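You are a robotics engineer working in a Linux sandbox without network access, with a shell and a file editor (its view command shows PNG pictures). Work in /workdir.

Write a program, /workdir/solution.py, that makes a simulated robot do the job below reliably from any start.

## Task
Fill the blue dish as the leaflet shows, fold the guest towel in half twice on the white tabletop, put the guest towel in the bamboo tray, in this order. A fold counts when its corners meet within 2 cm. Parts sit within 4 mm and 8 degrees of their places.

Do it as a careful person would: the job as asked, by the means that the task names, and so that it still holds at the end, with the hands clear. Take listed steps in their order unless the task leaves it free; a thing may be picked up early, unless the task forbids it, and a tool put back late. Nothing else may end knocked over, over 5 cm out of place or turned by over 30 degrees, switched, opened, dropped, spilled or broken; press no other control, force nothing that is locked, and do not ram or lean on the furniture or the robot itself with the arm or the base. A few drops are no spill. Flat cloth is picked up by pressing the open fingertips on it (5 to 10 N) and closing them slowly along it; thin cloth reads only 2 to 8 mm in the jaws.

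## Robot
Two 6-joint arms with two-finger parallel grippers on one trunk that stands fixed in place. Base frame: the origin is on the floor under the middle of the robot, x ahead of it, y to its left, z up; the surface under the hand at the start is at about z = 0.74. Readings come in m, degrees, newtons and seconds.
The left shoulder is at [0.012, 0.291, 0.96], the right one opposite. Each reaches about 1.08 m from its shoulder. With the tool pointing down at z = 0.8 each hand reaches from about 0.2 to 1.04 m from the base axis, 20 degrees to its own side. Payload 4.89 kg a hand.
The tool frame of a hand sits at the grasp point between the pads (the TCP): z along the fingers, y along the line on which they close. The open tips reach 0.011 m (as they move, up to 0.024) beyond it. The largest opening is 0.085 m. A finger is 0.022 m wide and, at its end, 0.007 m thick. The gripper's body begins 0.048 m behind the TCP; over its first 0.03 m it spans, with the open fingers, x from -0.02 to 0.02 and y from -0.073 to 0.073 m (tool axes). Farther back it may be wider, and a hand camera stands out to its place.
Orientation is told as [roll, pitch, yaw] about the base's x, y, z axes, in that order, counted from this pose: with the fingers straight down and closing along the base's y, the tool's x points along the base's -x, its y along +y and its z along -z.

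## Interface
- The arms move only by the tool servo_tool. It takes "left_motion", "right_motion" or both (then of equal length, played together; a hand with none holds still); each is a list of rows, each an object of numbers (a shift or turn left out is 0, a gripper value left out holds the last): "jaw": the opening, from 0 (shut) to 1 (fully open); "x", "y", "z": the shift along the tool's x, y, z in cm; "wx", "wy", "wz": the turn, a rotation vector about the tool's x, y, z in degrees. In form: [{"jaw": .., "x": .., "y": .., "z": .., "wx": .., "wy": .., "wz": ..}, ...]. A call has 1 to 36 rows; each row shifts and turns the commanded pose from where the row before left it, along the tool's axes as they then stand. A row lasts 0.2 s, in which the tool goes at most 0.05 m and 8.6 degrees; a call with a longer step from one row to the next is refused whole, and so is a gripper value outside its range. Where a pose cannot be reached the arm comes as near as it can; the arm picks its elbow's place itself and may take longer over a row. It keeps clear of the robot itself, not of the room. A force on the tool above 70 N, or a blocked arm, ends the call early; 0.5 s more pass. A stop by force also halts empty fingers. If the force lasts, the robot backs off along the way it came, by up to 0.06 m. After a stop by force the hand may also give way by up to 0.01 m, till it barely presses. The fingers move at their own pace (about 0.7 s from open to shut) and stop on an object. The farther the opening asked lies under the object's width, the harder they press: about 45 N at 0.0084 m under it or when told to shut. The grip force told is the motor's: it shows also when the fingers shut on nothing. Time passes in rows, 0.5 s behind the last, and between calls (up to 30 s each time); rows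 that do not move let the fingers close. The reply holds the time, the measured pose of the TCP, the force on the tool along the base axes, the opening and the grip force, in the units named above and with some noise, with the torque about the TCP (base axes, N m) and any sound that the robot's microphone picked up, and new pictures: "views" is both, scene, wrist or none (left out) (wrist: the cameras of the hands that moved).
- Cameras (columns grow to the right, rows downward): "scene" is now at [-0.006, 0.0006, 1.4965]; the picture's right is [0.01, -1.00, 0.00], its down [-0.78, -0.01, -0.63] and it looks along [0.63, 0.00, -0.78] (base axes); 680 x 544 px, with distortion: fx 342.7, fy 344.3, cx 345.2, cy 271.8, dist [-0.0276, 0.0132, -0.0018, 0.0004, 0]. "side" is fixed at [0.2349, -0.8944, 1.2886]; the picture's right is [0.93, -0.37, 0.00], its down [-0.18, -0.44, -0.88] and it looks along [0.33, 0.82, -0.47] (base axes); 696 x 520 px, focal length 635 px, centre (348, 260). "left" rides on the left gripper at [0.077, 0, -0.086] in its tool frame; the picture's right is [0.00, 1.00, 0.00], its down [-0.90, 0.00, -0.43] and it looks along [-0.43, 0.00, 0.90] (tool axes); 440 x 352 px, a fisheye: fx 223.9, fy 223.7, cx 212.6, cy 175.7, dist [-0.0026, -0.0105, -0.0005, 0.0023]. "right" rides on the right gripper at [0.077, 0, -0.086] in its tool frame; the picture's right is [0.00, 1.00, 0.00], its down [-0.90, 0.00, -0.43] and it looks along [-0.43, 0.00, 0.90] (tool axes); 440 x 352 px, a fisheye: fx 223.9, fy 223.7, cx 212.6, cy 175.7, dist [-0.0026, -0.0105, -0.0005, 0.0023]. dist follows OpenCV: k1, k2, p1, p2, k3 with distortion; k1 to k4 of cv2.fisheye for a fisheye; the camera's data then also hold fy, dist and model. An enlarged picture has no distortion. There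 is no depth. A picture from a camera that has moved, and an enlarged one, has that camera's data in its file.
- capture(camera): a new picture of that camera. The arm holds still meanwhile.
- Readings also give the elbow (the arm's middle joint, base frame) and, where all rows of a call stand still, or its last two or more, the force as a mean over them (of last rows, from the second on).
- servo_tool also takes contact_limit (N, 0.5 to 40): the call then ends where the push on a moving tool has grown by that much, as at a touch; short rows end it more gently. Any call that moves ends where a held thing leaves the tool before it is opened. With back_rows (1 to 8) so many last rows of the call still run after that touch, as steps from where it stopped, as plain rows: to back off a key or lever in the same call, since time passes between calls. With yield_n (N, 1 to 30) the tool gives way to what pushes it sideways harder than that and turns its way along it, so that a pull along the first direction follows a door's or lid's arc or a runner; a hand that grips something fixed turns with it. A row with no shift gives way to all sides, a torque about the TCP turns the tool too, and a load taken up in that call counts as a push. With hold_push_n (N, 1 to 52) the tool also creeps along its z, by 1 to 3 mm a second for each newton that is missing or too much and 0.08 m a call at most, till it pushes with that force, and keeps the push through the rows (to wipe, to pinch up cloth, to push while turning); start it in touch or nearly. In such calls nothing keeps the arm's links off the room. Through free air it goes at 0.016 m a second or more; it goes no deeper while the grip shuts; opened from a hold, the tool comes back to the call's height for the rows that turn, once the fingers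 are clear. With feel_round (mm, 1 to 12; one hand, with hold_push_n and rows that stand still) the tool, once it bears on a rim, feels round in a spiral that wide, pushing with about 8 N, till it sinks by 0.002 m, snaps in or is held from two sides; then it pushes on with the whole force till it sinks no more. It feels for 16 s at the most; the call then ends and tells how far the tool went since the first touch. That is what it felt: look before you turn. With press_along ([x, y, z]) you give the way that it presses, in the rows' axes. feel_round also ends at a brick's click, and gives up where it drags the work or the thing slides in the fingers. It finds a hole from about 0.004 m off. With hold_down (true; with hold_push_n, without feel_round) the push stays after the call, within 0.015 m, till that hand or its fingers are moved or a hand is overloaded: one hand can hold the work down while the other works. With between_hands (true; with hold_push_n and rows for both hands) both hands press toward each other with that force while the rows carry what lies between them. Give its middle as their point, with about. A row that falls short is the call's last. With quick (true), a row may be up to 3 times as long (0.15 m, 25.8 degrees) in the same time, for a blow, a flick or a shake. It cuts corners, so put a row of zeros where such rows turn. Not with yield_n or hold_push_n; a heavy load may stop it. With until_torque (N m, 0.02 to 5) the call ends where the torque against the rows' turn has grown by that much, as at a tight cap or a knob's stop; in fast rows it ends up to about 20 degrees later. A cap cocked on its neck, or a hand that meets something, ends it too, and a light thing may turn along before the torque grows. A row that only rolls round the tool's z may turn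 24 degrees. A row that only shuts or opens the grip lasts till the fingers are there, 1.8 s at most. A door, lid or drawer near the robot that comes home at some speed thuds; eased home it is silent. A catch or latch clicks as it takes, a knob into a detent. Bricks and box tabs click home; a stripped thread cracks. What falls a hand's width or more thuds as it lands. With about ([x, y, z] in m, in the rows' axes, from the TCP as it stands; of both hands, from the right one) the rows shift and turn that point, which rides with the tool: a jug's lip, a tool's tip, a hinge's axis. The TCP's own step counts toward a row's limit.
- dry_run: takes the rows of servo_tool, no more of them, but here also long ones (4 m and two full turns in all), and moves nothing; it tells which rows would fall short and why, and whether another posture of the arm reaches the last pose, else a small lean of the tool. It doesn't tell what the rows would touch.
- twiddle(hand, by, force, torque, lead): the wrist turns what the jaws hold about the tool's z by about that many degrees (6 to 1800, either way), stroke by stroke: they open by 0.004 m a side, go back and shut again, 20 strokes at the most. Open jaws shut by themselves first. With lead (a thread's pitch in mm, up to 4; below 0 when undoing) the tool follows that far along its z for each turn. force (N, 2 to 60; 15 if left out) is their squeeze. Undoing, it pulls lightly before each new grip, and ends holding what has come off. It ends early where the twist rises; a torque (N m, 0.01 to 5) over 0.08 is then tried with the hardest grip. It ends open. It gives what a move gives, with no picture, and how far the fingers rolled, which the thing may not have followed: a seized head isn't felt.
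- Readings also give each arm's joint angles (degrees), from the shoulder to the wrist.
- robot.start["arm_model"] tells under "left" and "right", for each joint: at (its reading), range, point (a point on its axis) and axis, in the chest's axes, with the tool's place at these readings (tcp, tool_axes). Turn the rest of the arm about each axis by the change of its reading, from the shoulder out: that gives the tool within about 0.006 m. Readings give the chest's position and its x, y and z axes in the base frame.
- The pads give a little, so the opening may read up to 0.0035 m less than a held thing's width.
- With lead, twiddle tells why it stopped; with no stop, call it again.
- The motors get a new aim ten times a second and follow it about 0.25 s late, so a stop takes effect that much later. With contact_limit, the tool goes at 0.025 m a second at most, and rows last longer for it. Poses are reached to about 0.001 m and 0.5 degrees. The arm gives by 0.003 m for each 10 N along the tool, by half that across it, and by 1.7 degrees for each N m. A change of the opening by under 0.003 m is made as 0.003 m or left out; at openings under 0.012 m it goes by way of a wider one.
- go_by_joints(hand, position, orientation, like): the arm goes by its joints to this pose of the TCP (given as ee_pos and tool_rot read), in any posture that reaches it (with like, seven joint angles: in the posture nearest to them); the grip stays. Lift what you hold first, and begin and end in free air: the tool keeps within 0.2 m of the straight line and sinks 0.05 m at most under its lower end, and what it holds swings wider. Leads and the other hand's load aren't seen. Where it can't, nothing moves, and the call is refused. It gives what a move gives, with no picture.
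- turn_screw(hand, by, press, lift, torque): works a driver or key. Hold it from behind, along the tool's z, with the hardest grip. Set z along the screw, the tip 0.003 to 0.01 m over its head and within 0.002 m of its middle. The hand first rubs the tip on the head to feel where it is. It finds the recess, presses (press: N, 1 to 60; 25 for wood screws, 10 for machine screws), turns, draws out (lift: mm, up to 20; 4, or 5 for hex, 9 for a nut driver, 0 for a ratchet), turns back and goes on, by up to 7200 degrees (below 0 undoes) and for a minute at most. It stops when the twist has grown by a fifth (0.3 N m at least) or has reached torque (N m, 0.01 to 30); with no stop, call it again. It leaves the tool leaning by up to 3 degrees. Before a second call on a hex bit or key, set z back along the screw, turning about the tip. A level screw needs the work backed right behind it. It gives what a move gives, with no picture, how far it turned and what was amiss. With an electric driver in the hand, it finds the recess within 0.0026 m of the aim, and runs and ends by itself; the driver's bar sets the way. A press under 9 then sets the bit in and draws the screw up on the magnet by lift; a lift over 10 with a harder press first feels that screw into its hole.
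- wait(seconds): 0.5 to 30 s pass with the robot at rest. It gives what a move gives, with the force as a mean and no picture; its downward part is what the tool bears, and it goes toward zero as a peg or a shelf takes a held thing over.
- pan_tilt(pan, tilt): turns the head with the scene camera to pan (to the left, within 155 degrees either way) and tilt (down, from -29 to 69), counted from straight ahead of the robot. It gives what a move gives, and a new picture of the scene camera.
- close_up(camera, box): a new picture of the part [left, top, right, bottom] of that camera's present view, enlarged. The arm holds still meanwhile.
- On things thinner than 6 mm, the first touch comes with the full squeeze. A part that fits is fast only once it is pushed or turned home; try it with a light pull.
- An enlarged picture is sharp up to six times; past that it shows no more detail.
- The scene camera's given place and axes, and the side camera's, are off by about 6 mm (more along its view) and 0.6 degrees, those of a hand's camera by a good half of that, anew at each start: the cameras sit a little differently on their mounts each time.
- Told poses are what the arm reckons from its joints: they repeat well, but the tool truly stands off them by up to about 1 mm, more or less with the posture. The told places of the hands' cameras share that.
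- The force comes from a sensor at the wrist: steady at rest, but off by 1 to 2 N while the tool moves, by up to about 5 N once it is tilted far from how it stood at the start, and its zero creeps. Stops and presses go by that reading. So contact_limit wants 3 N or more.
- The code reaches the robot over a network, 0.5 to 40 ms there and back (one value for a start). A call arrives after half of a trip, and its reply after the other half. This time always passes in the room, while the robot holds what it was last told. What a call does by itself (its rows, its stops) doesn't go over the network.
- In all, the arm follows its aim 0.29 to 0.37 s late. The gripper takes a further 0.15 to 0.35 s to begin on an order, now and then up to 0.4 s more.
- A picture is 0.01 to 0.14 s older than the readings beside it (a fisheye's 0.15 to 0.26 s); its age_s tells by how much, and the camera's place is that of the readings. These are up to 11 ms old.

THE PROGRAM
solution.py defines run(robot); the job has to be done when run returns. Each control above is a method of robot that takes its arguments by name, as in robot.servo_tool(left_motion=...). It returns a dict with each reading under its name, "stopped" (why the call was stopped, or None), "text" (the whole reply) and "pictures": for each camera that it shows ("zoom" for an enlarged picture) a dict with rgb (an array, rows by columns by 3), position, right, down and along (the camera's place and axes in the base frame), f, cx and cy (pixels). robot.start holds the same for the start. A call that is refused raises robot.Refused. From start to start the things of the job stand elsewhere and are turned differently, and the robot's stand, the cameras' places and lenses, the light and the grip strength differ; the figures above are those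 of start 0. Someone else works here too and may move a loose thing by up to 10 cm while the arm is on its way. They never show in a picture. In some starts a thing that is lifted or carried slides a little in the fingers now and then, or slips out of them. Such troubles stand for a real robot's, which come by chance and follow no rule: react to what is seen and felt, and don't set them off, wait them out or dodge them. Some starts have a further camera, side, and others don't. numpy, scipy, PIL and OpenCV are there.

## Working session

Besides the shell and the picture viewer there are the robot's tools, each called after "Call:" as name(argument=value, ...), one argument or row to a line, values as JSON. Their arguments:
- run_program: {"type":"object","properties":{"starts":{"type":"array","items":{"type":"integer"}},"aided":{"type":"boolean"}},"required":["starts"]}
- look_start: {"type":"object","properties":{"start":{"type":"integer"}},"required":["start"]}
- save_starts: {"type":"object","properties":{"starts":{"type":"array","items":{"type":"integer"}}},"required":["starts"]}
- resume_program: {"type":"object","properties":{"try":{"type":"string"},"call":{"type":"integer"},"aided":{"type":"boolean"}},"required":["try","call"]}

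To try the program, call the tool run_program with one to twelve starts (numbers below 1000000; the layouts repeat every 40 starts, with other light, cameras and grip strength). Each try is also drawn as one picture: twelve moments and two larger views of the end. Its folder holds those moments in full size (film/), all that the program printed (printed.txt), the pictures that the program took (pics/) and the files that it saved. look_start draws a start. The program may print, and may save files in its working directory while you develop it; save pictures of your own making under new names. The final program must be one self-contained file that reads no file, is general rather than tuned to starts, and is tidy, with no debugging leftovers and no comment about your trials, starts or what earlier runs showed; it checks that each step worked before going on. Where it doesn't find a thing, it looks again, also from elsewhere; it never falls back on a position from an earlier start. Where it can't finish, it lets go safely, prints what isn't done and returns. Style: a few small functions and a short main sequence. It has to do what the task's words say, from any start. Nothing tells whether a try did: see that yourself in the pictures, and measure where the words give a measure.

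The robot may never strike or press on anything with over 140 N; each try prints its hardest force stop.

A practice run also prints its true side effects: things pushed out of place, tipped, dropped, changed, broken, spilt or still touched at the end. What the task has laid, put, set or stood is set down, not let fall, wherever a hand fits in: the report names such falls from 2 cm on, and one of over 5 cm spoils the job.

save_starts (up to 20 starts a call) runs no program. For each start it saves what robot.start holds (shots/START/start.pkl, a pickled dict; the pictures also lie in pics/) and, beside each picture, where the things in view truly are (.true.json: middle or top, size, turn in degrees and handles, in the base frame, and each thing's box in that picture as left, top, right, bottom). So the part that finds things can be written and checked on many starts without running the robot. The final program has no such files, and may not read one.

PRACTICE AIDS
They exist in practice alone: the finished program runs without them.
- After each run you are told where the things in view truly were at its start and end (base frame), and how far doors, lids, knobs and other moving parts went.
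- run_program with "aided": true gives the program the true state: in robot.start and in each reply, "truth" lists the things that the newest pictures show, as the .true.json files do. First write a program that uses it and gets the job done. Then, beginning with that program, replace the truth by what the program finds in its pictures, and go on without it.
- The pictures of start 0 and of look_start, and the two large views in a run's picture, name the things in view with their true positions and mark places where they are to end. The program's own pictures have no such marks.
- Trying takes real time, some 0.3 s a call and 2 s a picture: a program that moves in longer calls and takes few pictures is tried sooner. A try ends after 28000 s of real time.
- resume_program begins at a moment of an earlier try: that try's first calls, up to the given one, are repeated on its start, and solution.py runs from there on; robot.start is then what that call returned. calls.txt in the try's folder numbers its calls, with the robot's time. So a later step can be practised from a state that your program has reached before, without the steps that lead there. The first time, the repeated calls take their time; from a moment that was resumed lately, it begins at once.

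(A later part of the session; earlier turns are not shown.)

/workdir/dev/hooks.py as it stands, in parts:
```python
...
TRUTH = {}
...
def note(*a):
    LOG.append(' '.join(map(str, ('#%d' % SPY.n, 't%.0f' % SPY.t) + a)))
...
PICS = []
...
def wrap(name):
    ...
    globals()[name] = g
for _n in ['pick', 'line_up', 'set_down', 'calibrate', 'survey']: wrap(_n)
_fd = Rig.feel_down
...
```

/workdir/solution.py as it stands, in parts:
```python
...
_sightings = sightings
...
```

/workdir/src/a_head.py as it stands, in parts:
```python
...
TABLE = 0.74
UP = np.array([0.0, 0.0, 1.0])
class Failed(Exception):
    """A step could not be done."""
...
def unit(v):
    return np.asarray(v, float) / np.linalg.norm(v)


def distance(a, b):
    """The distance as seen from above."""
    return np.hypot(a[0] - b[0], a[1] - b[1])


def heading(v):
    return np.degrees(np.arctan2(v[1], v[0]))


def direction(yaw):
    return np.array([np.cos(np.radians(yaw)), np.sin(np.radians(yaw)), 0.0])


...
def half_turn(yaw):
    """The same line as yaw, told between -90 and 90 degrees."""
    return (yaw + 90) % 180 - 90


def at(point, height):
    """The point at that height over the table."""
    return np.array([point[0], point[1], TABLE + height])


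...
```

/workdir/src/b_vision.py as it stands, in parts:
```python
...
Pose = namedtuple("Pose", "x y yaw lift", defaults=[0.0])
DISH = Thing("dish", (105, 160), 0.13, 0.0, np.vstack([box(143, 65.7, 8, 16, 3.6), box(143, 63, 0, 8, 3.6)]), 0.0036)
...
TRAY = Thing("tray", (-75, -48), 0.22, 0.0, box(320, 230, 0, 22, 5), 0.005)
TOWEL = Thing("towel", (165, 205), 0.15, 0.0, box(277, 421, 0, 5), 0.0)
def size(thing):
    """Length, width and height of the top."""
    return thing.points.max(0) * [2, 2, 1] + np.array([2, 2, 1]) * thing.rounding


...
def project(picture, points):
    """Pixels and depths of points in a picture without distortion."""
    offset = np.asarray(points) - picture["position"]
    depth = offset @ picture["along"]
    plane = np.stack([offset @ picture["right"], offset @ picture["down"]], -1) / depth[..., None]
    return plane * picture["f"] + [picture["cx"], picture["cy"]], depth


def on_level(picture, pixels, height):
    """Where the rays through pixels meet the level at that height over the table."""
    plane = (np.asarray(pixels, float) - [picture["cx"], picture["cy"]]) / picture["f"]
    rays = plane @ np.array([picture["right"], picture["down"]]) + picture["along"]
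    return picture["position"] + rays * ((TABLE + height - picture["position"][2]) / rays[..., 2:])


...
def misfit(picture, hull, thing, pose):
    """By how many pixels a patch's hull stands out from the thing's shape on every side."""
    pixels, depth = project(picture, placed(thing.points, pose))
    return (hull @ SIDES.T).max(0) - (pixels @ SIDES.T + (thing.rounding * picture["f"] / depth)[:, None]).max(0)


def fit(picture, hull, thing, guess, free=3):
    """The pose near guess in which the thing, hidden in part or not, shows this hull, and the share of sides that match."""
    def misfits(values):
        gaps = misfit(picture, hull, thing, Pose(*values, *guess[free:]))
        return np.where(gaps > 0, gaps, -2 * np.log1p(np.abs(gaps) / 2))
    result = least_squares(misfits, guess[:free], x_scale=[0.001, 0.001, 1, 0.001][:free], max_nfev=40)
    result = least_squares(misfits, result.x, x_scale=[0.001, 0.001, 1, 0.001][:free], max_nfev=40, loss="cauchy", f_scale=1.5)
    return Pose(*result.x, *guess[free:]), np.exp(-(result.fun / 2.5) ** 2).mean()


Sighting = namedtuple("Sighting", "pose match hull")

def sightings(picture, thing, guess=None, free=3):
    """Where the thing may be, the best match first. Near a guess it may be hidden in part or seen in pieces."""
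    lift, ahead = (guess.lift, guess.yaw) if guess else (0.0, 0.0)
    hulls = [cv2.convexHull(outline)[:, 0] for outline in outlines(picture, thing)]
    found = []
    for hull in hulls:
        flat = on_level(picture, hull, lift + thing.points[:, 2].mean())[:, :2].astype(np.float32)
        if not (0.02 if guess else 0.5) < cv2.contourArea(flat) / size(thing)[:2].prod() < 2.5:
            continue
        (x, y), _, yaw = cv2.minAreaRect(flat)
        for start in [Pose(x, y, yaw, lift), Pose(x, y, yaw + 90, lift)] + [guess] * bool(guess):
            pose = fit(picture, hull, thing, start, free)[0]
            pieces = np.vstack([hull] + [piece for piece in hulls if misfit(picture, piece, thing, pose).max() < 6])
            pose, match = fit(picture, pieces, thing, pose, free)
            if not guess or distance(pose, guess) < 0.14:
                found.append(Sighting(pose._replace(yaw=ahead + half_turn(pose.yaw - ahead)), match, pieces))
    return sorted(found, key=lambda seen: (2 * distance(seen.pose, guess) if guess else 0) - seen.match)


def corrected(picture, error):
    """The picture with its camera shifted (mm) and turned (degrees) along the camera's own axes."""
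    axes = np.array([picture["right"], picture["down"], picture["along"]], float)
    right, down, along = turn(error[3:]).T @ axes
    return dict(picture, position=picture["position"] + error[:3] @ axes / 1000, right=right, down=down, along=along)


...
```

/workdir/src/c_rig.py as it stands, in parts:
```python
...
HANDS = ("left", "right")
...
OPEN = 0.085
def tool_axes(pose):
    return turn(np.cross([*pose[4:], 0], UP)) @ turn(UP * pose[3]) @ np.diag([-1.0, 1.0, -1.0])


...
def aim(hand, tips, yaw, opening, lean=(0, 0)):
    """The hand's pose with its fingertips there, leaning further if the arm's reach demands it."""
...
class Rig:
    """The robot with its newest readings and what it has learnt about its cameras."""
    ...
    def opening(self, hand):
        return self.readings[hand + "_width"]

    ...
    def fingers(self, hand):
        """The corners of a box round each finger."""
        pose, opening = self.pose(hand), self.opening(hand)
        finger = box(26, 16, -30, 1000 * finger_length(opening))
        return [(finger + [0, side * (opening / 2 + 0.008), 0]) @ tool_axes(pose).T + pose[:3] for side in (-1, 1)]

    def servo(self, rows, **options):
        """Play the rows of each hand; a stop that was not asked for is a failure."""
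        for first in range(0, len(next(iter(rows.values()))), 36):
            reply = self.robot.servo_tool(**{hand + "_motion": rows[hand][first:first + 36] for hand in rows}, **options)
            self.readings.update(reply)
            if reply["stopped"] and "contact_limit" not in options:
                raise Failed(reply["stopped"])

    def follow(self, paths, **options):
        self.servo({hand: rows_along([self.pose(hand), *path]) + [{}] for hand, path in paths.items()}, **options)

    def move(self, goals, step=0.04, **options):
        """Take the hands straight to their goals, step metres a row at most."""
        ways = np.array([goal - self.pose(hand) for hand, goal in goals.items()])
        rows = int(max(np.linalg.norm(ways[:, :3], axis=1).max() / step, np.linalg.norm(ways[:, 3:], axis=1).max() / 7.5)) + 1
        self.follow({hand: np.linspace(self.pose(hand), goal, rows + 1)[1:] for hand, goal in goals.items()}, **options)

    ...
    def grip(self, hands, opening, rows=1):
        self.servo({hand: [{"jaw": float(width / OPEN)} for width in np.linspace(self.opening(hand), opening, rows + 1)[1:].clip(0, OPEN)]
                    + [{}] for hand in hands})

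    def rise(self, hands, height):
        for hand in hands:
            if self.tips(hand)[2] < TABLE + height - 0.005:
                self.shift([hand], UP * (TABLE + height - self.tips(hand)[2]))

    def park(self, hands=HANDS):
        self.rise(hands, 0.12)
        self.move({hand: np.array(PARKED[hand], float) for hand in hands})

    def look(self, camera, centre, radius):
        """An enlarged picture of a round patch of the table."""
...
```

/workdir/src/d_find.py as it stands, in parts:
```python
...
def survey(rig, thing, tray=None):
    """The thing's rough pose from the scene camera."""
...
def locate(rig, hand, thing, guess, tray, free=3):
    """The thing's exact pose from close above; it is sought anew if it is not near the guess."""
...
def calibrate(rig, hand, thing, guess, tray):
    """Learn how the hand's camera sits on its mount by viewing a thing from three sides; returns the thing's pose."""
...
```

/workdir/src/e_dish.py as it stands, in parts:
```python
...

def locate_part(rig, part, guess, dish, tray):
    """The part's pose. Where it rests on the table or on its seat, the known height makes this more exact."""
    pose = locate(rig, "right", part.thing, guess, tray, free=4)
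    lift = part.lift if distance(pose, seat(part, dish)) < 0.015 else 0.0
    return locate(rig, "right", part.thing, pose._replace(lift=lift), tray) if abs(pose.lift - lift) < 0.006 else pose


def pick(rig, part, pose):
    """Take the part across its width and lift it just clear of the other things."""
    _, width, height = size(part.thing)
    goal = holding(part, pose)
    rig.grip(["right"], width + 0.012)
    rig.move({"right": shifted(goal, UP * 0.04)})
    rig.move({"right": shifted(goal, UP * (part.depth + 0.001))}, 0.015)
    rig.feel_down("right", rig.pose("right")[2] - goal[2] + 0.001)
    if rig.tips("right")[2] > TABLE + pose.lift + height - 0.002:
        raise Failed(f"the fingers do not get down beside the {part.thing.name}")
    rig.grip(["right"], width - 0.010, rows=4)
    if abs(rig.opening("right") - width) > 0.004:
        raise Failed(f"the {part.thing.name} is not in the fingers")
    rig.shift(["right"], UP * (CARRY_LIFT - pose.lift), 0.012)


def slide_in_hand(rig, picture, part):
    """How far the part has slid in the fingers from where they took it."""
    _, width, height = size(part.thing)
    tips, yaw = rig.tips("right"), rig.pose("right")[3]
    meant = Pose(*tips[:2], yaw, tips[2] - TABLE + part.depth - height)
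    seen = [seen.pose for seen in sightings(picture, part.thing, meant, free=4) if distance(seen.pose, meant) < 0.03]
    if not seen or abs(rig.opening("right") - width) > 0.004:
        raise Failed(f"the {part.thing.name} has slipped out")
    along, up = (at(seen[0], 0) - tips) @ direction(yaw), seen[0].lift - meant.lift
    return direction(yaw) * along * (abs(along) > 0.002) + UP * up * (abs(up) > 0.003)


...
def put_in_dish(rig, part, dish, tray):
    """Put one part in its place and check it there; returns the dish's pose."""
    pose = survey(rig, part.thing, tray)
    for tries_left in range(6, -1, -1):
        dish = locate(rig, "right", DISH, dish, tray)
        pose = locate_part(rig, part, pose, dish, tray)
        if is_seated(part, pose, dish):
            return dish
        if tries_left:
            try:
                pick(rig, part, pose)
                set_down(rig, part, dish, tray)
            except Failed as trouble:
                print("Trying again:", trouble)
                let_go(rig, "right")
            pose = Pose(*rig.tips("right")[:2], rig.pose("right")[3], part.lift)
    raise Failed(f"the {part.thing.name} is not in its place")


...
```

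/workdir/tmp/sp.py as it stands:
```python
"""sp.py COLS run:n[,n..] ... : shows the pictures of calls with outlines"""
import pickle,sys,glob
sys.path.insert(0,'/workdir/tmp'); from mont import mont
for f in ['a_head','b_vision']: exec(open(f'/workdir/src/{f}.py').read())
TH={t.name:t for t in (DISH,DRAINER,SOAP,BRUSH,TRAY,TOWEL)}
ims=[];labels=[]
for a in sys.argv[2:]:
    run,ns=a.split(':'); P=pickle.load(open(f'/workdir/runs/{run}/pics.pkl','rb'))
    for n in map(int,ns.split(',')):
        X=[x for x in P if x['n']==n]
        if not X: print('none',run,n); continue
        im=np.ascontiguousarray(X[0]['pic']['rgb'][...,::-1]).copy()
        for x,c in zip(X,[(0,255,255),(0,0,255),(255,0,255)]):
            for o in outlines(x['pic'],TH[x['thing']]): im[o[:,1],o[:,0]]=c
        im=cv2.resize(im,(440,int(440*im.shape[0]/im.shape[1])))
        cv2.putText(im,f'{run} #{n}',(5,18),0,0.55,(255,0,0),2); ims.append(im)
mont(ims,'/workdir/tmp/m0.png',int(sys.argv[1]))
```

```bash
cd /workdir
python3 - <<'EOF'
s=open('src/b_vision.py').read()
a=s.index('def sightings'); b=s.index('def corrected')
s=s[:a]+'''def sightings(picture, thing, guess=None, lifts=()):
    """Where the thing may be, the best match first. Near a guess it may be hidden in part or seen in pieces.

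    With lifts, its height is measured too and taken to be one of these if it is near enough.
    """
    lift, ahead = (guess.lift, guess.yaw) if guess else (0.0, 0.0)
    hulls = [cv2.convexHull(outline)[:, 0] for outline in outlines(picture, thing)]
    found = []
    for hull in hulls:
        flat = on_level(picture, hull, lift + thing.points[:, 2].mean())[:, :2].astype(np.float32)
        if not (0.02 if guess else 0.5) < cv2.contourArea(flat) / size(thing)[:2].prod() < 2.5:
            continue
        (x, y), _, yaw = cv2.minAreaRect(flat)
        for start in [Pose(x, y, yaw, lift), Pose(x, y, yaw + 90, lift)] + [guess] * bool(guess):
            pose = fit(picture, hull, thing, start, 4 if lifts else 3)[0]
            pieces = np.vstack([hull] + [piece for piece in hulls if misfit(picture, piece, thing, pose).max() < 6])
            pose, match = fit(picture, pieces, thing, pose, 4 if lifts else 3)
            nearest = min(lifts, key=lambda known: abs(known - pose.lift), default=np.inf)
            if abs(nearest - pose.lift) < 0.0045:
                pose = fit(picture, pieces, thing, pose._replace(lift=nearest), 3)[0]
            if not guess or distance(pose, guess) < 0.14:
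                found.append(Sighting(pose._replace(yaw=ahead + half_turn(pose.yaw - ahead)), match, pieces))
    return sorted(found, key=lambda seen: (2 * distance(seen.pose, guess) if guess else 0) - seen.match)


'''+s[b:]
s=s.replace('def fit(picture, hull, thing, guess, free=3):','def fit(picture, hull, thing, guess, free):')
open('src/b_vision.py','w').write(s)
s=open('src/d_find.py').read()
s=s.replace('free=3','lifts=()').replace(', free)',', lifts)')
open('src/d_find.py','w').write(s)
s=open('src/e_dish.py').read()
a=s.index('def locate_part'); b=s.index('def pick')
s=s[:a]+s[b:]
s=s.replace('pose = locate_part(rig, part, pose, dish, tray)','pose = locate(rig, "right", part.thing, pose, tray, (0.0, part.lift))')
s=s.replace('meant, free=4)','meant, [meant.lift])').replace('''    along, up = (at(seen[0], 0) - tips) @ direction(yaw), seen[0].lift - meant.lift
    return direction(yaw) * along * (abs(along) > 0.002) + UP * up * (abs(up) > 0.003)''','''    along = (at(seen[0], 0) - tips) @ direction(yaw)
    return direction(yaw) * along * (abs(along) > 0.002) + UP * (seen[0].lift - meant.lift)''')
open('src/e_dish.py','w').write(s)
s=open('dev/hooks.py').read()
s=s.replace('def sightings(picture, thing, guess=None, free=3)','def sightings(picture, thing, guess=None, free=())')
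s=s.replace("for _n in ['pick', 'line_up', 'set_down', 'calibrate', 'survey']: wrap(_n)","""for _n in ['pick', 'set_down', 'pinch']:
    if _n in globals(): wrap(_n)
_outlines = outlines
def outlines(picture, thing):
    if thing is TOWEL: PICS.append(dict(n=SPY.n, pic=picture, thing='towel', guess=None, truth=dict(TRUTH)))
    return _outlines(picture, thing)
def towel_truth(rig, tag, zoom=None):
    t = TRUTH.get('guest towel')
    if zoom and t:
        c = np.array(t['own_corners']).mean(0) if zoom == 1 else np.array(t.get('centre'))
        lens = rig.robot.start['pictures'].get('side')
        if lens:
            u, v = project(lens, np.array(t['centre']))[0]; h = 130
            r = rig.robot.close_up(camera='side', box=[int(max(0, u - h)), int(max(0, v - h * .75)), int(min(696, u + h)), int(min(520, v + h * .75))])
            PICS.append(dict(n=SPY.n, pic=dict(r['pictures']['zoom'], fingers=[]), thing=None, tag=tag, guess=None)); t = TRUTH.get('guest towel')
    if not t: return
    C = np.array(t['own_corners']) * 1000
    if np.linalg.norm(C[0] - C[1]) > 300:
        u = unit((C[0] - C[1]) * [1, 1, 0]); M = np.array([u, np.cross(u, UP), UP])
        note('TOWEL', tag, 'C0', C[0], 'C1', C[1], '3-0', (M @ (C[3] - C[0])).round(), '2-1', (M @ (C[2] - C[1])).round(), 'top', t['top_z'])
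    else:
        u = unit((np.array(t['centre']) * 1000 - C.mean(0)) * [1, 1, 0]); k = np.argmax(np.abs(u)); u = np.eye(3)[k] * np.sign(u[k]); M = np.array([u, np.cross(u, UP), UP])
        note('TOWEL', tag, 'C1', C[1], *[(M @ (C[k] - C[1])).round() for k in (2, 3, 0)], 'spread %.1f' % max(distance(a, b) for a in C for b in C), '3d %.1f' % max(np.linalg.norm(a - b) for a in C for b in C), 'top', t['top_z'], t['lies_open'], t['centre'])""")
open('dev/hooks.py','w').write(s)
s=open('tmp/sp.py').read()
s=s.replace("for o in outlines(x['pic'],TH[x['thing']])","for o in (outlines(x['pic'],TH[x['thing']]) if x['thing'] else [])")
s=s.replace("for n in map(int,ns.split(',')):\n        X=[x for x in P if x['n']==n]","for n in ns.split(','):\n        X=[x for x in P if str(x['n'])==n or x.get('tag')==n][:3 if n.isdigit() else 1]")
open('tmp/sp.py','w').write(s)
EOF
cat > src/f_towel.py <<'EOF'

# ---------------------------------------------------------------- the towel

LAYER = 0.005
# The towel as it lies: its outline, its level axes, and its corners by (side, end), 1 standing for left and for far.
Cloth = namedtuple("Cloth", "outline left ahead corners")
SIDE = {"left": 1, "right": -1}


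def towel_outline(rig, hand, centre, radius, height):
    picture = rig.look(hand, at(centre, 0), radius)
    found = outlines(picture, TOWEL)
    if not found:
        raise Failed("the towel is not where it was")
    return on_level(picture, found[0], height) * [1, 1, 0]


def outermost(outline, outward):
    return outline[np.argmax(outline @ outward)]


def view_towel(rig, centre, height):
    """The towel as the left hand's camera sees it from high above."""
    for _ in range(3):
        rig.move({"left": aim("left", at(centre, 0.3), 0, OPEN)})
        outline = towel_outline(rig, "left", centre, 0.3, height)
        middle, _, yaw = cv2.minAreaRect(outline[:, :2].astype(np.float32))
        if distance(middle, centre) < 0.04:
            break
        centre = middle
    ahead = direction((yaw + 45) % 90 - 45)
    left = np.cross(UP, ahead)
    return Cloth(outline, left, ahead, {(i, j): outermost(outline, i * left + j * ahead) for i in (1, -1) for j in (1, -1)})


def middle_of(towel):
    return np.mean(list(towel.corners.values()), axis=0)


def corner_shift(rig, hand, towel, side, end, height):
    """How far a corner lies from where it was seen before."""
    corner = towel.corners[side, end]
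    return outermost(towel_outline(rig, hand, corner, 0.05, height), side * towel.left + end * towel.ahead) - corner


def come_down(rig, spots, yaws, opening, height, lean=(0, 0)):
    """Bring the fingertips, so far apart, to just over the cloth."""
    for clearance, step in ((0.07, 0.04), (0.003, 0.02)):
        rig.move({hand: aim(hand, at(spots[hand], height + clearance), yaws[hand], opening, lean) for hand in spots}, step)
        if clearance > 0.01:
            rig.grip(spots, opening)


def pinch(rig, hands, opening, least):
    """Press the open fingertips on the cloth and close them slowly along it."""
    rows = [{}] * 4 + [{"jaw": float(width / OPEN)} for width in np.linspace(opening, 0, 10)] + [{}] * 3
    rig.servo({hand: rows for hand in hands}, hold_push_n=7)
    if min(rig.opening(hand) for hand in hands) < least:
        raise Failed("the fingers have missed the towel")


def square_up(rig, towel, tray):
    """Draw the towel by its near corners to a place beside the tray where both hands reach all of it."""
    near_x = max(tray.x - 0.17, 0.47)
    spots = {hand: towel.corners[side, -1] + towel.ahead * 0.04 - side * towel.left * 0.03 for hand, side in SIDE.items()}
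    goal_x = {hand: min(spots[hand][0], near_x + 0.04) for hand in HANDS}
    span = distance(spots["left"], spots["right"])
    left_y = tray.y - size(TRAY)[1] / 2 - 0.062
    goals = {"left": [goal_x["left"], left_y], "right": [goal_x["right"], left_y - np.sqrt(span ** 2 - (goal_x["left"] - goal_x["right"]) ** 2)]}
    if max(distance(goals[hand], spots[hand]) for hand in HANDS) < 0.015:
        return False
    twist = heading(np.subtract(goals["left"], goals["right"])) - heading(spots["left"] - spots["right"])
    come_down(rig, spots, {hand: heading(-side * towel.left) for hand, side in SIDE.items()}, 0.04, LAYER)
    ways = {hand: np.array([*(goals[hand] - spots[hand][:2]), 0, twist, 0, 0]) for hand in HANDS}
    steps = [0] * 4 + list(np.linspace(0, 1, 20))
    rig.follow({hand: [rig.pose(hand) + ways[hand] * step for step in steps] for hand in HANDS}, hold_push_n=5)
    rig.rise(HANDS, 0.06)
    return True


def arch(rig, hand, start, end, height, angles, lean):
    """Poses along half an ellipse from start to end; past its top the wrist leans ahead of the fingers."""
    back = unit((start - end) * [1, 1, 0])
    poses = []
    for angle in angles:
        tips = start + (end - start) * (1 - np.cos(np.radians(angle))) / 2 + UP * height * np.sin(np.radians(angle))
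        poses.append(aim(hand, tips, rig.pose(hand)[3], 0, back * lean * max(0, angle / 90 - 1)))
    return poses


def release(rig, hands, onward, opening):
    """Let the edge go and stroke it flat."""
    rig.grip(hands, opening)
    rig.shift(hands, onward * 0.06, 0.008)
    rig.shift(hands, UP * 0.06)
    rig.move({hand: rig.pose(hand) * [1, 1, 1, 1, 0, 0] + [0, 0, 0.05, 0, 0, 0] for hand in hands})
    rig.grip(hands, OPEN)


def first_fold(rig, towel):
    """Lay the far edge on the near one, with a hand at each corner."""
    spots = {hand: towel.corners[side, 1] - towel.ahead * 0.015 - side * towel.left * 0.024 for hand, side in SIDE.items()}
    come_down(rig, spots, {hand: heading(-side * towel.left) for hand, side in SIDE.items()}, 0.04, LAYER)
    shifts = {hand: corner_shift(rig, hand, towel, side, 1, LAYER) for hand, side in SIDE.items()}
    note('far shifts', shifts)
    if max(np.linalg.norm(shift) for shift in shifts.values()) > 0.008:
        raise Failed("the towel has moved")
    pinch(rig, HANDS, 0.04, 0.0025)
    starts = {hand: at(rig.tips(hand), LAYER) for hand in HANDS}
    ends = {hand: at(spots[hand] - towel.ahead * ((spots[hand] - towel.corners[side, -1]) @ towel.ahead - 0.05), 0.02) for hand, side in SIDE.items()}
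    rig.follow({hand: arch(rig, hand, starts[hand], ends[hand], 0.085, range(9, 91, 9), 45) for hand in HANDS})
    drags = {hand: corner_shift(rig, hand, towel, side, -1, LAYER) for hand, side in SIDE.items()}
    note('drags', {h: (np.array([towel.left, towel.ahead]) @ d * 1000).round(1) for h, d in drags.items()})
    towel_truth(rig, 'mid1')
    rig.follow({hand: arch(rig, hand, starts[hand], ends[hand], 0.085, range(99, 181, 9), 45) for hand in HANDS})
    release(rig, HANDS, -towel.ahead, 0.021)


def edge_spot(towel, share):
    """The point on the towel's left edge that lies that share of the way from its near corner to the far one."""
    near, far = towel.corners[1, -1], towel.corners[1, 1]
    spot = near + (far - near) * share
    beside = towel.outline[np.abs((towel.outline - spot) @ towel.ahead) < 0.012]
    return spot + towel.left * ((beside - spot) @ towel.left).max()


def pinch_left_edge(rig, towel, share, layers, opening, lean):
    """Pinch all layers at the left edge: the outer finger goes down beside them, the inner one on top."""
    spot = edge_spot(towel, share) + towel.left * (0.005 - opening / 2)
    come_down(rig, {"left": spot}, {"left": heading(towel.ahead)}, opening, LAYER * (layers + 1) / 2 + 0.002, -towel.left * lean)
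    shift = corner_shift(rig, "left", towel, 1, -1, LAYER)
    note('shift', shift)
    if np.linalg.norm(shift) > 0.012:
        raise Failed("the towel has moved")
    pinch(rig, ["left"], opening, 0.0025)


def second_fold(rig, towel):
    """Lift the left end, which draws the strip away from the dish, and lay it on the right end."""
    pinch_left_edge(rig, towel, 0.45, 2, 0.045, 8)
    start, yaw = rig.tips("left"), rig.pose("left")[3]
    across = (start - towel.corners[1, -1]) @ towel.ahead
    rig.move({"left": aim("left", at(start + towel.left * 0.03, 0.2), yaw, 0)}, 0.012)
    towel_truth(rig, 'lifted', 2)
    rig.move({"left": aim("left", at(start - towel.left * 0.06, 0.14), yaw, 0)}, 0.012)
    top = rig.tips("left")
    outline = towel_outline(rig, "left", top - towel.left * 0.21, 0.11, LAYER)
    outline = outline[(outline - top) @ towel.left < -0.08]
    near, far = (outermost(outline, end * towel.ahead - towel.left) for end in (-1, 1))
    note('base', near, far, 'top', top)
    towel_truth(rig, 'mid2', 2)
    end = at(near + unit(far - near) * across + towel.left * 0.045, 0.03)
    start = 2 * top - end
    rig.follow({"left": arch(rig, "left", at(start, LAYER), end, top[2] - TABLE - 0.017, range(96, 181, 6), 45)})
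    note('end', end, rig.tips('left'))
    release(rig, ["left"], -towel.left, 0.025)


def lay_in_tray(rig, towel, tray):
    """Lift the towel by its last crease, turn it and lay it along the tray."""
    pinch_left_edge(rig, towel, 0.5, 4, 0.05, 18)
    towel_truth(rig, 'pinched', 2)
    start, yaw = rig.tips("left"), rig.pose("left")[3]
    rig.follow({"left": [aim("left", at(start - towel.left * 0.12 * (1 - np.cos(a)), 0.01 + 0.25 * np.sin(a)), yaw, 0, -towel.left * 18 * (1 - a / 1.571)) for a in np.linspace(0, 1.571, 21)[1:]]})
    towel_truth(rig, 'hanging', 2)
    along = direction(tray.yaw)
    rig.move({"left": aim("left", at(at(tray, 0) + along * 0.12, 0.26), tray.yaw + 90, 0)}, 0.015)
    towel_truth(rig, 'over', 2)
    path = [(0.11, 0.22, 0), (0.07, 0.18, 0), (0.0, 0.14, 15), (-0.06, 0.08, 30), (-0.095, 0.035, 35)]
    for k, (ahead, height, lean) in enumerate(path):
        rig.move({"left": aim("left", at(at(tray, 0) + along * ahead, height), tray.yaw + 90, 0, along * lean)}, 0.012)
        if k in (2, 4): towel_truth(rig, 'lay%d' % k, 2)
    rig.grip(["left"], 0.05, 3)
    rig.shift(["left"], -tool_axes(rig.pose("left"))[:, 2] * 0.08, 0.01)
    rig.move({"left": rig.pose("left") * [1, 1, 1, 1, 0, 0] + [0, 0, 0.05, 0, 0, 0]})
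    rig.grip(["left"], OPEN)

EOF
cat > dev/m_towel.py <<'EOF'
def main(robot):
    rig = Rig(robot)
    try:
        tray = survey(rig, TRAY)
        rough = tray
        tray = calibrate(rig, 'left', TRAY, tray, tray)
        calibrate(rig, 'right', DISH, survey(rig, DISH, tray), tray)
        rig.park(['right'])
        towel = view_towel(rig, (tray.x, tray.y - 0.385), LAYER); towel_truth(rig, 'start')
        note('corner errs', [((towel.corners[k] - c)[:2] * 1000).round(1) for k, c in zip([(1, -1), (-1, -1), (-1, 1), (1, 1)], TRUTH['guest towel']['own_corners'])])
        if square_up(rig, towel, tray):
            rig.grip(HANDS, OPEN); rig.park(['right'])
            towel = view_towel(rig, (tray.x, tray.y - 0.385), LAYER); towel_truth(rig, 'squared', 2)
        first_fold(rig, towel)
        rig.park(['right'])
        towel = view_towel(rig, middle_of(towel) - towel.ahead * 0.06, LAYER); towel_truth(rig, 'fold1', 2)
        second_fold(rig, towel)
        towel = view_towel(rig, middle_of(towel) + towel.left * 0.05, 2 * LAYER); towel_truth(rig, 'fold2', 2)
        lay_in_tray(rig, towel, tray)
        towel = view_towel(rig, tray, 2 * LAYER); towel_truth(rig, 'tray', 2)
    except Failed as e:
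        print('FAILED', e); note('FAILED', e); towel_truth(rig, 'failed', 2)
EOF
cat > tmp/build.sh <<'EOF'
cd /workdir; cat src/a_head.py src/b_vision.py src/c_rig.py src/d_find.py src/e_dish.py src/f_towel.py "$@" dev/hooks.py > solution.py; python3 -c "exec(open('/workdir/solution.py').read())"; python3 -m pyflakes solution.py 2>/dev/null | head
EOF
sh tmp/build.sh dev/m_towel.py; python3 -c "
import json;print([t for t in json.load(open('/workdir/shots/0/pics/000_scene.true.json')) if 'towel' in t['name']])"
```

```text
Traceback (most recent call last):
  File "<string>", line 2, in <module>
    import json;print([t for t in json.load(open('/workdir/shots/0/pics/000_scene.true.json')) if 'towel' in t['name']])
                                                                                                             ~^^^^^^^^
TypeError: string indices must be integers, not 'str'
```

```bash
cd /workdir; python3 -c "
import pickle;P=pickle.load(open('/workdir/runs/010_start0/pics.pkl','rb'));print(P[-1]['truth']['guest towel'])"; python3 - <<'EOF'
exec(open('/workdir/solution.py').read())
import pickle
P=pickle.load(open('/workdir/runs/010_start0/pics.pkl','rb'))
print(sightings.__name__, _sightings(P[0]['pic'],TRAY)[0][:2])
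EOF
```

```text
{'name': 'guest towel', 'centre': [0.637, 0.018, 0.743], 'corners': [[0.797, -0.177, 0.743], [0.745, 0.241, 0.743], [0.47, 0.218, 0.743], [0.522, -0.2, 0.743]], 'top_z': 0.746, 'own_corners': [[0.47, 0.218, 0.743], [0.522, -0.2, 0.743], [0.797, -0.177, 0.743], [0.745, 0.241, 0.743]], 'lies_open': 1.0}
sightings (Pose(x=np.float64(0.5703775689573889), y=np.float64(0.38242671278734186), yaw=np.float64(1.4968349127582883), lift=0.0), np.float64(0.8171491806337012))
```

Call:
run_program(
  starts=[0,2,5,6,7,8],
  aided=true,
)

```text
start 0: the program ran to its end; ended at 196 s after 100 calls; force stops 0; side effects: none; picture: runs/011_start0/film.png
truly, at the start (base frame, m): guest dish middle [0.462, -0.348, 0.748], turned -84.0 degrees; slatted drainer middle [0.561, -0.303, 0.748], turned 93.0 degrees; guest soap middle [0.716, -0.311, 0.751], turned -67.0 degrees; guest nailbrush middle [0.64, -0.495, 0.754], turned -67.0 degrees; guest towel middle [0.637, 0.018, 0.743], its own corners [[0.47, 0.218, 0.743], [0.522, -0.2, 0.743], [0.797, -0.177, 0.743], [0.745, 0.241, 0.743]], 100% lying open; white tabletop top [0.72, 0.0, 0.74], turned -90.0 degrees; bamboo tray top [0.58, 0.385, 0.745], turned -90.0 degrees; leaflet middle [0.912, -0.191, 0.873], turned -92.0 degrees; bamboo tray middle [0.58, 0.385, 0.751], turned -90.0 degrees
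truly, at the end (base frame, m): guest dish middle [0.462, -0.348, 0.748], turned -84.0 degrees; slatted drainer middle [0.561, -0.303, 0.748], turned 93.0 degrees; guest soap middle [0.716, -0.311, 0.751], turned -67.0 degrees; guest nailbrush middle [0.64, -0.495, 0.754], turned -67.0 degrees; guest towel middle [0.553, 0.385, 0.758], its own corners [[0.651, 0.307, 0.759], [0.63, 0.335, 0.748], [0.644, 0.316, 0.748], [0.662, 0.314, 0.748]], 28% lying open; white tabletop top [0.72, 0.0, 0.74], turned -90.0 degrees; bamboo tray top [0.58, 0.385, 0.745], turned -90.0 degrees; bamboo tray middle [0.58, 0.385, 0.751], turned -90.0 degrees

start 2: the program ran to its end; ended at 162 s after 86 calls; force stops 0; side effects: none; picture: runs/011_start2/film.png
truly, at the start (base frame, m): guest dish middle [0.537, -0.416, 0.748], turned 70.0 degrees; slatted drainer middle [0.786, -0.249, 0.748], turned 144.0 degrees; guest soap middle [0.5, -0.275, 0.751], turned -163.0 degrees; guest nailbrush middle [0.673, -0.313, 0.754], turned -122.0 degrees; guest towel middle [0.599, 0.076, 0.743], its own corners [[0.439, 0.281, 0.743], [0.477, -0.138, 0.743], [0.753, -0.124, 0.743], [0.715, 0.295, 0.743]], 100% lying open; white tabletop top [0.77, 0.05, 0.74], turned -90.0 degrees; bamboo tray top [0.63, 0.435, 0.745], turned -90.0 degrees; bamboo tray middle [0.63, 0.435, 0.751], turned -90.0 degrees
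truly, at the end (base frame, m): guest dish middle [0.537, -0.416, 0.748], turned 70.0 degrees; slatted drainer middle [0.786, -0.249, 0.748], turned 144.0 degrees; guest soap middle [0.5, -0.275, 0.751], turned -163.0 degrees; guest nailbrush middle [0.673, -0.313, 0.754], turned -122.0 degrees; guest towel middle [0.601, 0.436, 0.758], its own corners [[0.7, 0.358, 0.759], [0.673, 0.383, 0.748], [0.692, 0.363, 0.748], [0.711, 0.364, 0.748]], 28% lying open; white tabletop top [0.77, 0.05, 0.74], turned -90.0 degrees; bamboo tray top [0.63, 0.435, 0.745], turned -90.0 degrees; bamboo tray middle [0.63, 0.435, 0.751], turned -90.0 degrees

start 5: the program ran to its end; ended at 192 s after 98 calls; force stops 0; side effects: none; picture: runs/011_start5/film.png
truly, at the start (base frame, m): guest dish middle [0.687, -0.36, 0.748], turned 52.0 degrees; slatted drainer middle [0.771, -0.196, 0.748], turned -167.0 degrees; guest soap middle [0.945, -0.158, 0.751], turned 134.0 degrees; guest nailbrush middle [0.806, -0.352, 0.754], turned 5.0 degrees; guest towel middle [0.782, 0.11, 0.743], its own corners [[0.627, 0.319, 0.743], [0.655, -0.101, 0.743], [0.931, -0.094, 0.743], [0.903, 0.326, 0.743]], 100% lying open; white tabletop top [0.92, 0.1, 0.74], turned -90.0 degrees; bamboo tray top [0.78, 0.485, 0.745], turned -90.0 degrees; bamboo tray middle [0.78, 0.485, 0.751], turned -90.0 degrees
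truly, at the end (base frame, m): guest dish middle [0.687, -0.36, 0.748], turned 52.0 degrees; slatted drainer middle [0.771, -0.196, 0.748], turned -167.0 degrees; guest soap middle [0.945, -0.158, 0.751], turned 134.0 degrees; guest nailbrush middle [0.806, -0.352, 0.754], turned 5.0 degrees; guest towel middle [0.755, 0.488, 0.758], its own corners [[0.851, 0.411, 0.763], [0.836, 0.433, 0.748], [0.849, 0.42, 0.749], [0.863, 0.418, 0.75]], 27% lying open; white tabletop top [0.92, 0.1, 0.74], turned -90.0 degrees; bamboo tray top [0.78, 0.485, 0.745], turned -90.0 degrees; bamboo tray middle [0.78, 0.485, 0.751], turned -90.0 degrees

start 6: the program ran to its end; ended at 194 s after 100 calls; force stops 0; side effects: none; picture: runs/011_start6/film.png
truly, at the start (base frame, m): guest dish middle [0.623, -0.224, 0.748], turned -90.0 degrees; slatted drainer middle [0.815, -0.47, 0.748], turned 75.0 degrees; guest soap middle [0.911, -0.383, 0.751], turned 136.0 degrees; guest nailbrush middle [0.795, -0.274, 0.754], turned 117.0 degrees; guest towel middle [0.831, 0.063, 0.743], its own corners [[0.661, 0.261, 0.743], [0.717, -0.157, 0.743], [0.992, -0.131, 0.743], [0.936, 0.286, 0.743]], 100% lying open; white tabletop top [0.92, 0.05, 0.74], turned -90.0 degrees; bamboo tray top [0.78, 0.435, 0.745], turned -90.0 degrees
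truly, at the end (base frame, m): guest dish middle [0.623, -0.224, 0.748], turned -90.0 degrees; slatted drainer middle [0.815, -0.47, 0.748], turned 75.0 degrees; guest soap middle [0.911, -0.383, 0.751], turned 136.0 degrees; guest nailbrush middle [0.795, -0.274, 0.754], turned 117.0 degrees; guest towel middle [0.759, 0.437, 0.76], its own corners [[0.853, 0.366, 0.762], [0.818, 0.376, 0.748], [0.86, 0.37, 0.748], [0.869, 0.371, 0.751]], 27% lying open; white tabletop top [0.92, 0.05, 0.74], turned -90.0 degrees; bamboo tray top [0.78, 0.435, 0.745], turned -90.0 degrees; bamboo tray middle [0.78, 0.435, 0.751], turned -90.0 degrees

start 7: the program ran to its end; ended at 181 s after 98 calls; force stops 0; side effects: none; picture: runs/011_start7/film.png
truly, at the start (base frame, m): guest dish middle [0.464, -0.47, 0.748], turned 60.0 degrees; slatted drainer middle [0.708, -0.415, 0.748], turned -84.0 degrees; guest soap middle [0.608, -0.32, 0.751], turned 71.0 degrees; guest nailbrush middle [0.586, -0.438, 0.754], turned 52.0 degrees; guest towel middle [0.606, -0.043, 0.743], its own corners [[0.422, 0.141, 0.743], [0.509, -0.27, 0.743], [0.781, -0.224, 0.743], [0.694, 0.188, 0.743]], 100% lying open; white tabletop top [0.72, -0.05, 0.74], turned -90.0 degrees; bamboo tray top [0.58, 0.335, 0.745], turned -90.0 degrees; bamboo tray middle [0.58, 0.335, 0.751], turned -90.0 degrees
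truly, at the end (base frame, m): guest dish middle [0.464, -0.47, 0.748], turned 60.0 degrees; slatted drainer middle [0.708, -0.415, 0.748], turned -84.0 degrees; guest soap middle [0.608, -0.32, 0.751], turned 71.0 degrees; guest nailbrush middle [0.586, -0.438, 0.754], turned 52.0 degrees; guest towel middle [0.554, 0.335, 0.758], its own corners [[0.65, 0.257, 0.763], [0.634, 0.28, 0.747], [0.649, 0.267, 0.748], [0.662, 0.268, 0.75]], 28% lying open; white tabletop top [0.72, -0.05, 0.74], turned -90.0 degrees; bamboo tray top [0.58, 0.335, 0.745], turned -90.0 degrees; bamboo tray middle [0.58, 0.335, 0.751], turned -90.0 degrees

start 8: the program ran to its end; ended at 188 s after 100 calls; force stops 0; side effects: none; picture: runs/011_start8/film.png
truly, at the start (base frame, m): guest dish middle [0.605, -0.273, 0.748], turned 179.0 degrees; slatted drainer middle [0.706, -0.457, 0.748], turned 132.0 degrees; guest soap middle [0.745, -0.205, 0.751], turned -100.0 degrees; guest nailbrush middle [0.842, -0.24, 0.754], turned -65.0 degrees; guest towel middle [0.745, 0.05, 0.743], its own corners [[0.571, 0.244, 0.743], [0.636, -0.172, 0.743], [0.91, -0.14, 0.743], [0.845, 0.276, 0.743]], 100% lying open; white tabletop top [0.82, 0.05, 0.74], turned -90.0 degrees; bamboo tray top [0.68, 0.435, 0.745], turned -90.0 degrees; bamboo tray middle [0.68, 0.435, 0.751], turned -90.0 degrees
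truly, at the end (base frame, m): guest dish middle [0.605, -0.273, 0.748], turned 179.0 degrees; slatted drainer middle [0.706, -0.457, 0.748], turned 132.0 degrees; guest soap middle [0.745, -0.205, 0.751], turned -100.0 degrees; guest nailbrush middle [0.842, -0.24, 0.754], turned -65.0 degrees; guest towel middle [0.656, 0.435, 0.758], its own corners [[0.754, 0.363, 0.764], [0.733, 0.377, 0.748], [0.753, 0.363, 0.748], [0.766, 0.371, 0.748]], 27% lying open; white tabletop top [0.82, 0.05, 0.74], turned -90.0 degrees; bamboo tray top [0.68, 0.435, 0.745], turned -90.0 degrees; bamboo tray middle [0.68, 0.435, 0.751], turned -90.0 degrees
```

```bash
cd /workdir; for s in 0 2 5 6 7 8; do echo == $s; grep -E 'TOWEL|drags|pinch end|corner errs|stop' runs/011_start$s/log.txt | grep -v -E 'lifted|lay2|start|over' | cut -d' ' -f3- | sed -e 's/  */ /g' -e 's/array//g' | cut -c1-170; done; python3 tmp/sp.py 4 011_start0:squared,fold1,lifted,mid2,fold2,pinched,hanging,over,lay2,lay4,tray
```

```text
== 0
corner errs [([ 2.8, -1.8]), ([3. , 2.2]), ([-0.4, 0.1]), ([ 0.8, -1.4])]
TOWEL squared C0 [469. 239. 743.] C1 [ 468. -179. 743.] 3-0 [ -9. 276. 0.] 2-1 [-13. 276. 0.] top 0.746
pinch end R [ 0.73 -0.166 0.767] w 5.1 3.9
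drags {'left': ([ 1.7, 14.6]), 'right': ([-2.6, 15.3])}
TOWEL mid1 C0 [487. 241. 743.] C1 [ 487. -181. 743.] 3-0 [-12. 142. 90.] 2-1 [ -7. 141. 90.] top 0.849
TOWEL fold1 C0 [493. 240. 744.] C1 [ 480. -178. 743.] 3-0 [-12. -10. 13.] 2-1 [ -7. -17. 9.] top 0.76
pinch end R [ 0.418 -0.62 1.099] w 6.0 85.2
TOWEL mid2 C1 [484. -26. 743.] [-16. 6. 9.] [ 1. -163. 171.] [ 28. -213. 138.] spread 223.4 3d 257.9 top 0.914 0.31 [0.546, 0.119, 0.782]
TOWEL fold2 C1 [484. -25. 743.] [ -6. -17. 0.] [-27. -12. 1.] [-24. -5. 17.] spread 29.5 3d 29.8 top 0.774 0.29 [0.542, 0.058, 0.753]
pinch end R [ 0.418 -0.62 1.098] w 9.6 85.2
TOWEL pinched C1 [484. -13. 743.] [ -6. -17. 0.] [-27. -12. 1.] [-15. -8. 19.] spread 29.5 3d 29.6 top 0.781 0.27 [0.541, 0.07, 0.754]
TOWEL hanging C1 [492. 50. 819.] [-17. 26. -1.] [-16. 33. -12.] [-22. 50. 10.] spread 54.6 3d 55.5 top 1.024 0.08 [0.54, 0.02, 0.918]
TOWEL lay4 C1 [630. 335. 748.] [-14. -19. 0.] [-32. -21. 0.] [-21. -28. 11.] spread 38.3 3d 38.3 top 0.799 0.26 [0.555, 0.384, 0.761]
TOWEL tray C1 [630. 335. 748.] [-14. -19. 0.] [-32. -21. 0.] [-21. -28. 11.] spread 38.3 3d 38.3 top 0.779 0.28 [0.553, 0.385, 0.758]
== 2
corner errs [([ 4.4, -1.6]), ([1.5, 1.8]), ([-0.7, 1. ]), ([ 1.9, -5.5])]
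pinch end R [ 0.735 -0.1 0.767] w 6.0 4.4
drags {'left': ([ 1.3, 14.9]), 'right': ([-2.3, 14.6])}
TOWEL mid1 C0 [457. 283. 743.] C1 [ 494. -137. 743.] 3-0 [-10. 142. 88.] 2-1 [ -6. 142. 90.] top 0.848
TOWEL fold1 C0 [457. 283. 743.] C1 [ 494. -137. 743.] 3-0 [-11. -12. 12.] 2-1 [ -3. -20. 7.] top 0.761
pinch end R [ 0.421 -0.619 1.102] w 6.4 85.1
TOWEL mid2 C1 [481. 16. 743.] [ -5. -20. 7.] [157. -21. 168.] [213. -3. 141.] spread 218.7 3d 256.5 top 0.911 0.32 [0.523, 0.168, 0.781]
TOWEL fold2 C1 [481. 16. 743.] [ -4. -20. 0.] [-22. -15. 4.] [-17. -9. 19.] spread 26.6 3d 27.0 top 0.774 0.29 [0.525, 0.11, 0.753]
pinch end R [ 0.421 -0.619 1.102] w 12.0 85.1
TOWEL pinched C1 [480. 30. 743.] [ -4. -20. 0.] [-22. -16. 4.] [-12. -11. 20.] spread 27.2 3d 27.5 top 0.783 0.27 [0.523, 0.123, 0.753]
TOWEL hanging C1 [473. 95. 821.] [-14. 27. -2.] [-13. 33. -9.] [-14. 52. 10.] spread 53.9 3d 54.8 top 1.025 0.08 [0.527, 0.073, 0.918]
TOWEL lay4 C1 [673. 383. 748.] [-19. -20. 0.] [-38. -19. 0.] [-27. -25. 12.] spread 42.5 3d 42.5 top 0.801 0.26 [0.603, 0.435, 0.761]
TOWEL tray C1 [673. 383. 748.] [-19. -20. 0.] [-38. -19. 0.] [-27. -25. 11.] spread 42.5 3d 42.5 top 0.782 0.28 [0.601, 0.436, 0.758]
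== 5
corner errs [([ 2.6, -2. ]), ([1.3, 2.5]), ([-2.4, 1.7]), ([ 0.9, -2.7])]
TOWEL squared C0 [609. 339. 743.] C1 [610. -81. 743.] 3-0 [-12. 277. 0.] 2-1 [-13. 276. 0.] top 0.746
pinch end R [ 0.868 -0.066 0.767] w 4.3 4.3
drags {'left': ([ 3. , 18.5]), 'right': ([-4.9, 17.2])}
TOWEL mid1 C0 [630. 341. 743.] C1 [627. -81. 743.] 3-0 [-12. 141. 88.] 2-1 [ -7. 139. 90.] top 0.849
TOWEL fold1 C0 [631. 341. 743.] C1 [621. -78. 743.] 3-0 [-11. -17. 10.] 2-1 [ -4. -18. 11.] top 0.762
pinch end R [ 0.419 -0.621 1.097] w 8.4 84.9
TOWEL mid2 C1 [624. 77. 743.] [-18. 5. 11.] [ -4. -153. 168.] [ 17. -207. 142.] spread 214.9 3d 251.7 top 0.911 0.32 [0.682, 0.222, 0.781]
TOWEL fold2 C1 [624. 77. 743.] [ -4. -19. 0.] [-20. -14. 5.] [-17. -3. 20.] spread 24.4 3d 28.7 top 0.778 0.29 [0.679, 0.166, 0.753]
pinch end R [ 0.419 -0.621 1.097] w 12.7 84.9
TOWEL pinched C1 [624. 89. 743.] [ -4. -18. 1.] [-20. -14. 6.] [-12. -5. 20.] spread 24.4 3d 25.1 top 0.78 0.27 [0.68, 0.177, 0.753]
TOWEL hanging C1 [627. 154. 817.] [-11. 15. -5.] [-13. 19. -9.] [-22. 31. 13.] spread 38.0 3d 40.2 top 1.023 0.08 [0.679, 0.129, 0.916]
TOWEL lay4 C1 [836. 433. 748.] [-13. -13. 2.] [-27. -15. 2.] [-14. -22. 16.] spread 30.9 3d 31.0 top 0.801 0.26 [0.756, 0.487, 0.761]
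TOWEL tray C1 [836. 433. 748.] [-13. -13. 1.] [-27. -15. 2.] [-15. -22. 15.] spread 30.9 3d 31.0 top 0.781 0.27 [0.755, 0.488, 0.758]
== 6
corner errs [([ 1.7, -1.8]), ([3.7, 4.7]), ([-1.6, 5.2]), ([-2.4, -1. ])]
TOWEL squared C0 [611. 291. 743.] C1 [ 607. -130. 743.] 3-0 [-11. 276. 0.] 2-1 [-11. 276. 0.] top 0.745
pinch end R [ 0.868 -0.116 0.767] w 6.1 6.4
drags {'left': ([ 2.1, 19.1]), 'right': ([ 0.2, 12.8])}
TOWEL mid1 C0 [631. 292. 743.] C1 [ 624. -130. 743.] 3-0 [-12. 139. 90.] 2-1 [ -9. 144. 89.] top 0.85
TOWEL fold1 C0 [631. 292. 743.] C1 [ 624. -130. 743.] 3-0 [-15. -20. 15.] 2-1 [ -6. -16. 8.] top 0.761
pinch end R [ 0.419 -0.62 1.099] w 7.7 84.8
TOWEL mid2 C1 [618. 26. 743.] [-16. 6. 8.] [ -2. -164. 165.] [ 27. -203. 141.] spread 213.4 3d 251.4 top 0.909 0.32 [0.679, 0.172, 0.781]
TOWEL fold2 C1 [618. 26. 743.] [ -6. -16. 2.] [-18. -9. 3.] [-17. 10. 19.] spread 28.2 3d 33.0 top 0.782 0.28 [0.677, 0.115, 0.753]
pinch end R [ 0.419 -0.62 1.099] w 11.5 84.8
TOWEL pinched C1 [618. 38. 743.] [ -6. -16. 2.] [-18. -9. 4.] [-12. 8. 20.] spread 24.7 3d 30.6 top 0.782 0.25 [0.676, 0.126, 0.753]
TOWEL hanging C1 [618. 108. 817.] [-7. 20. -4.] [-2. 23. -8.] [-1. 41. 10.] spread 41.0 3d 42.2 top 1.022 0.07 [0.675, 0.077, 0.916]
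TOWEL lay4 C1 [818. 376. 748.] [-42. -5. 0.] [-50. -4. 3.] [-35. -9. 14.] spread 50.2 3d 50.2 top 0.797 0.26 [0.759, 0.436, 0.762]
TOWEL tray C1 [818. 376. 748.] [-42. -6. 0.] [-51. -5. 3.] [-35. -10. 14.] spread 51.2 3d 51.3 top 0.786 0.27 [0.759, 0.437, 0.76]
== 7
corner errs [([ 3.9, -0.3]), ([0.3, 3.9]), ([-3.1, 0.6]), ([ 0.7, -2.2])]
TOWEL squared C0 [426. 184. 743.] C1 [ 473. -234. 743.] 3-0 [-12. 275. 0.] 2-1 [-13. 275. 0.] top 0.746
pinch end R [ 0.727 -0.193 0.768] w 4.0 4.0
drags {'left': ([-0. , 15.4]), 'right': ([-2.3, 15.5])}
TOWEL mid1 C0 [445. 186. 743.] C1 [ 490. -233. 743.] 3-0 [-11. 143. 91.] 2-1 [ -8. 138. 90.] top 0.85
TOWEL fold1 C0 [452. 186. 744.] C1 [ 490. -233. 743.] 3-0 [-10. -11. 12.] 2-1 [ -5. -15. 9.] top 0.76
pinch end R [ 0.42 -0.621 1.099] w 7.7 85.1
TOWEL mid2 C1 [473. -76. 743.] [ -6. -16. 9.] [154. -18. 168.] [211. 0. 141.] spread 217.6 3d 254.5 top 0.911 0.32 [0.518, 0.074, 0.781]
TOWEL fold2 C1 [473. -76. 743.] [ -5. -16. 2.] [-20. -14. 5.] [-18. -6. 20.] spread 24.4 3d 27.6 top 0.773 0.28 [0.519, 0.017, 0.753]
pinch end R [ 0.42 -0.621 1.099] w 9.9 85.1
TOWEL pinched C1 [471. -61. 743.] [ -6. -16. 2.] [-21. -14. 5.] [-12. -10. 21.] spread 25.2 3d 26.2 top 0.784 0.26 [0.518, 0.029, 0.754]
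TOWEL hanging C1 [471. 5. 818.] [-11. 17. -4.] [-14. 22. -6.] [-23. 34. 11.] spread 41.0 3d 42.5 top 1.024 0.07 [0.521, -0.018, 0.918]
TOWEL lay4 C1 [634. 280. 747.] [-15. -13. 1.] [-28. -12. 3.] [-16. -23. 16.] spread 30.5 3d 32.3 top 0.802 0.26 [0.556, 0.334, 0.762]
TOWEL tray C1 [634. 280. 747.] [-15. -13. 1.] [-28. -12. 3.] [-16. -23. 16.] spread 30.5 3d 32.3 top 0.782 0.28 [0.554, 0.335, 0.758]
== 8
corner errs [([4.5, 0.1]), ([1.8, 3.1]), ([-3.9, 1. ]), ([ 0.5, -4. ])]
TOWEL squared C0 [507. 288. 743.] C1 [ 509. -131. 743.] 3-0 [-10. 276. 0.] 2-1 [-13. 276. 0.] top 0.746
pinch end R [ 0.767 -0.115 0.768] w 6.5 5.9
drags {'left': ([ 1.3, 14.6]), 'right': ([-3.2, 16.5])}
TOWEL mid1 C0 [524. 289. 743.] C1 [ 526. -133. 743.] 3-0 [-12. 142. 88.] 2-1 [ -6. 139. 90.] top 0.849
TOWEL fold1 C0 [536. 288. 743.] C1 [ 497. -124. 743.] 3-0 [-11. -14. 11.] 2-1 [ -9. -11. 7.] top 0.761
pinch end R [ 0.418 -0.62 1.1 ] w 7.1 85.3
TOWEL mid2 C1 [514. 25. 743.] [-13. 8. 7.] [ 7. -153. 169.] [ 19. -194. 143.] spread 204.5 3d 245.6 top 0.912 0.32 [0.581, 0.165, 0.781]
TOWEL fold2 C1 [514. 26. 743.] [ -7. -16. 4.] [-24. -7. 6.] [-22. 4. 19.] spread 25.0 3d 29.3 top 0.779 0.28 [0.577, 0.109, 0.753]
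pinch end R [ 0.418 -0.62 1.1 ] w 12.4 85.3
TOWEL pinched C1 [515. 38. 743.] [ -8. -16. 4.] [-24. -7. 6.] [-17. 2. 20.] spread 25.0 3d 26.3 top 0.782 0.26 [0.578, 0.121, 0.754]
TOWEL hanging C1 [520. 94. 820.] [-14. 19. -4.] [ -8. 22. -10.] [-12. 36. 9.] spread 37.9 3d 39.0 top 1.024 0.07 [0.576, 0.072, 0.917]
TOWEL lay4 C1 [733. 377. 748.] [-20. -14. 0.] [-33. -6. 0.] [-21. -14. 16.] spread 33.5 3d 33.5 top 0.801 0.25 [0.657, 0.434, 0.762]
TOWEL tray C1 [733. 377. 748.] [-20. -14. 0.] [-33. -6. 0.] [-21. -14. 16.] spread 33.5 3d 33.5 top 0.785 0.27 [0.656, 0.435, 0.758]
```

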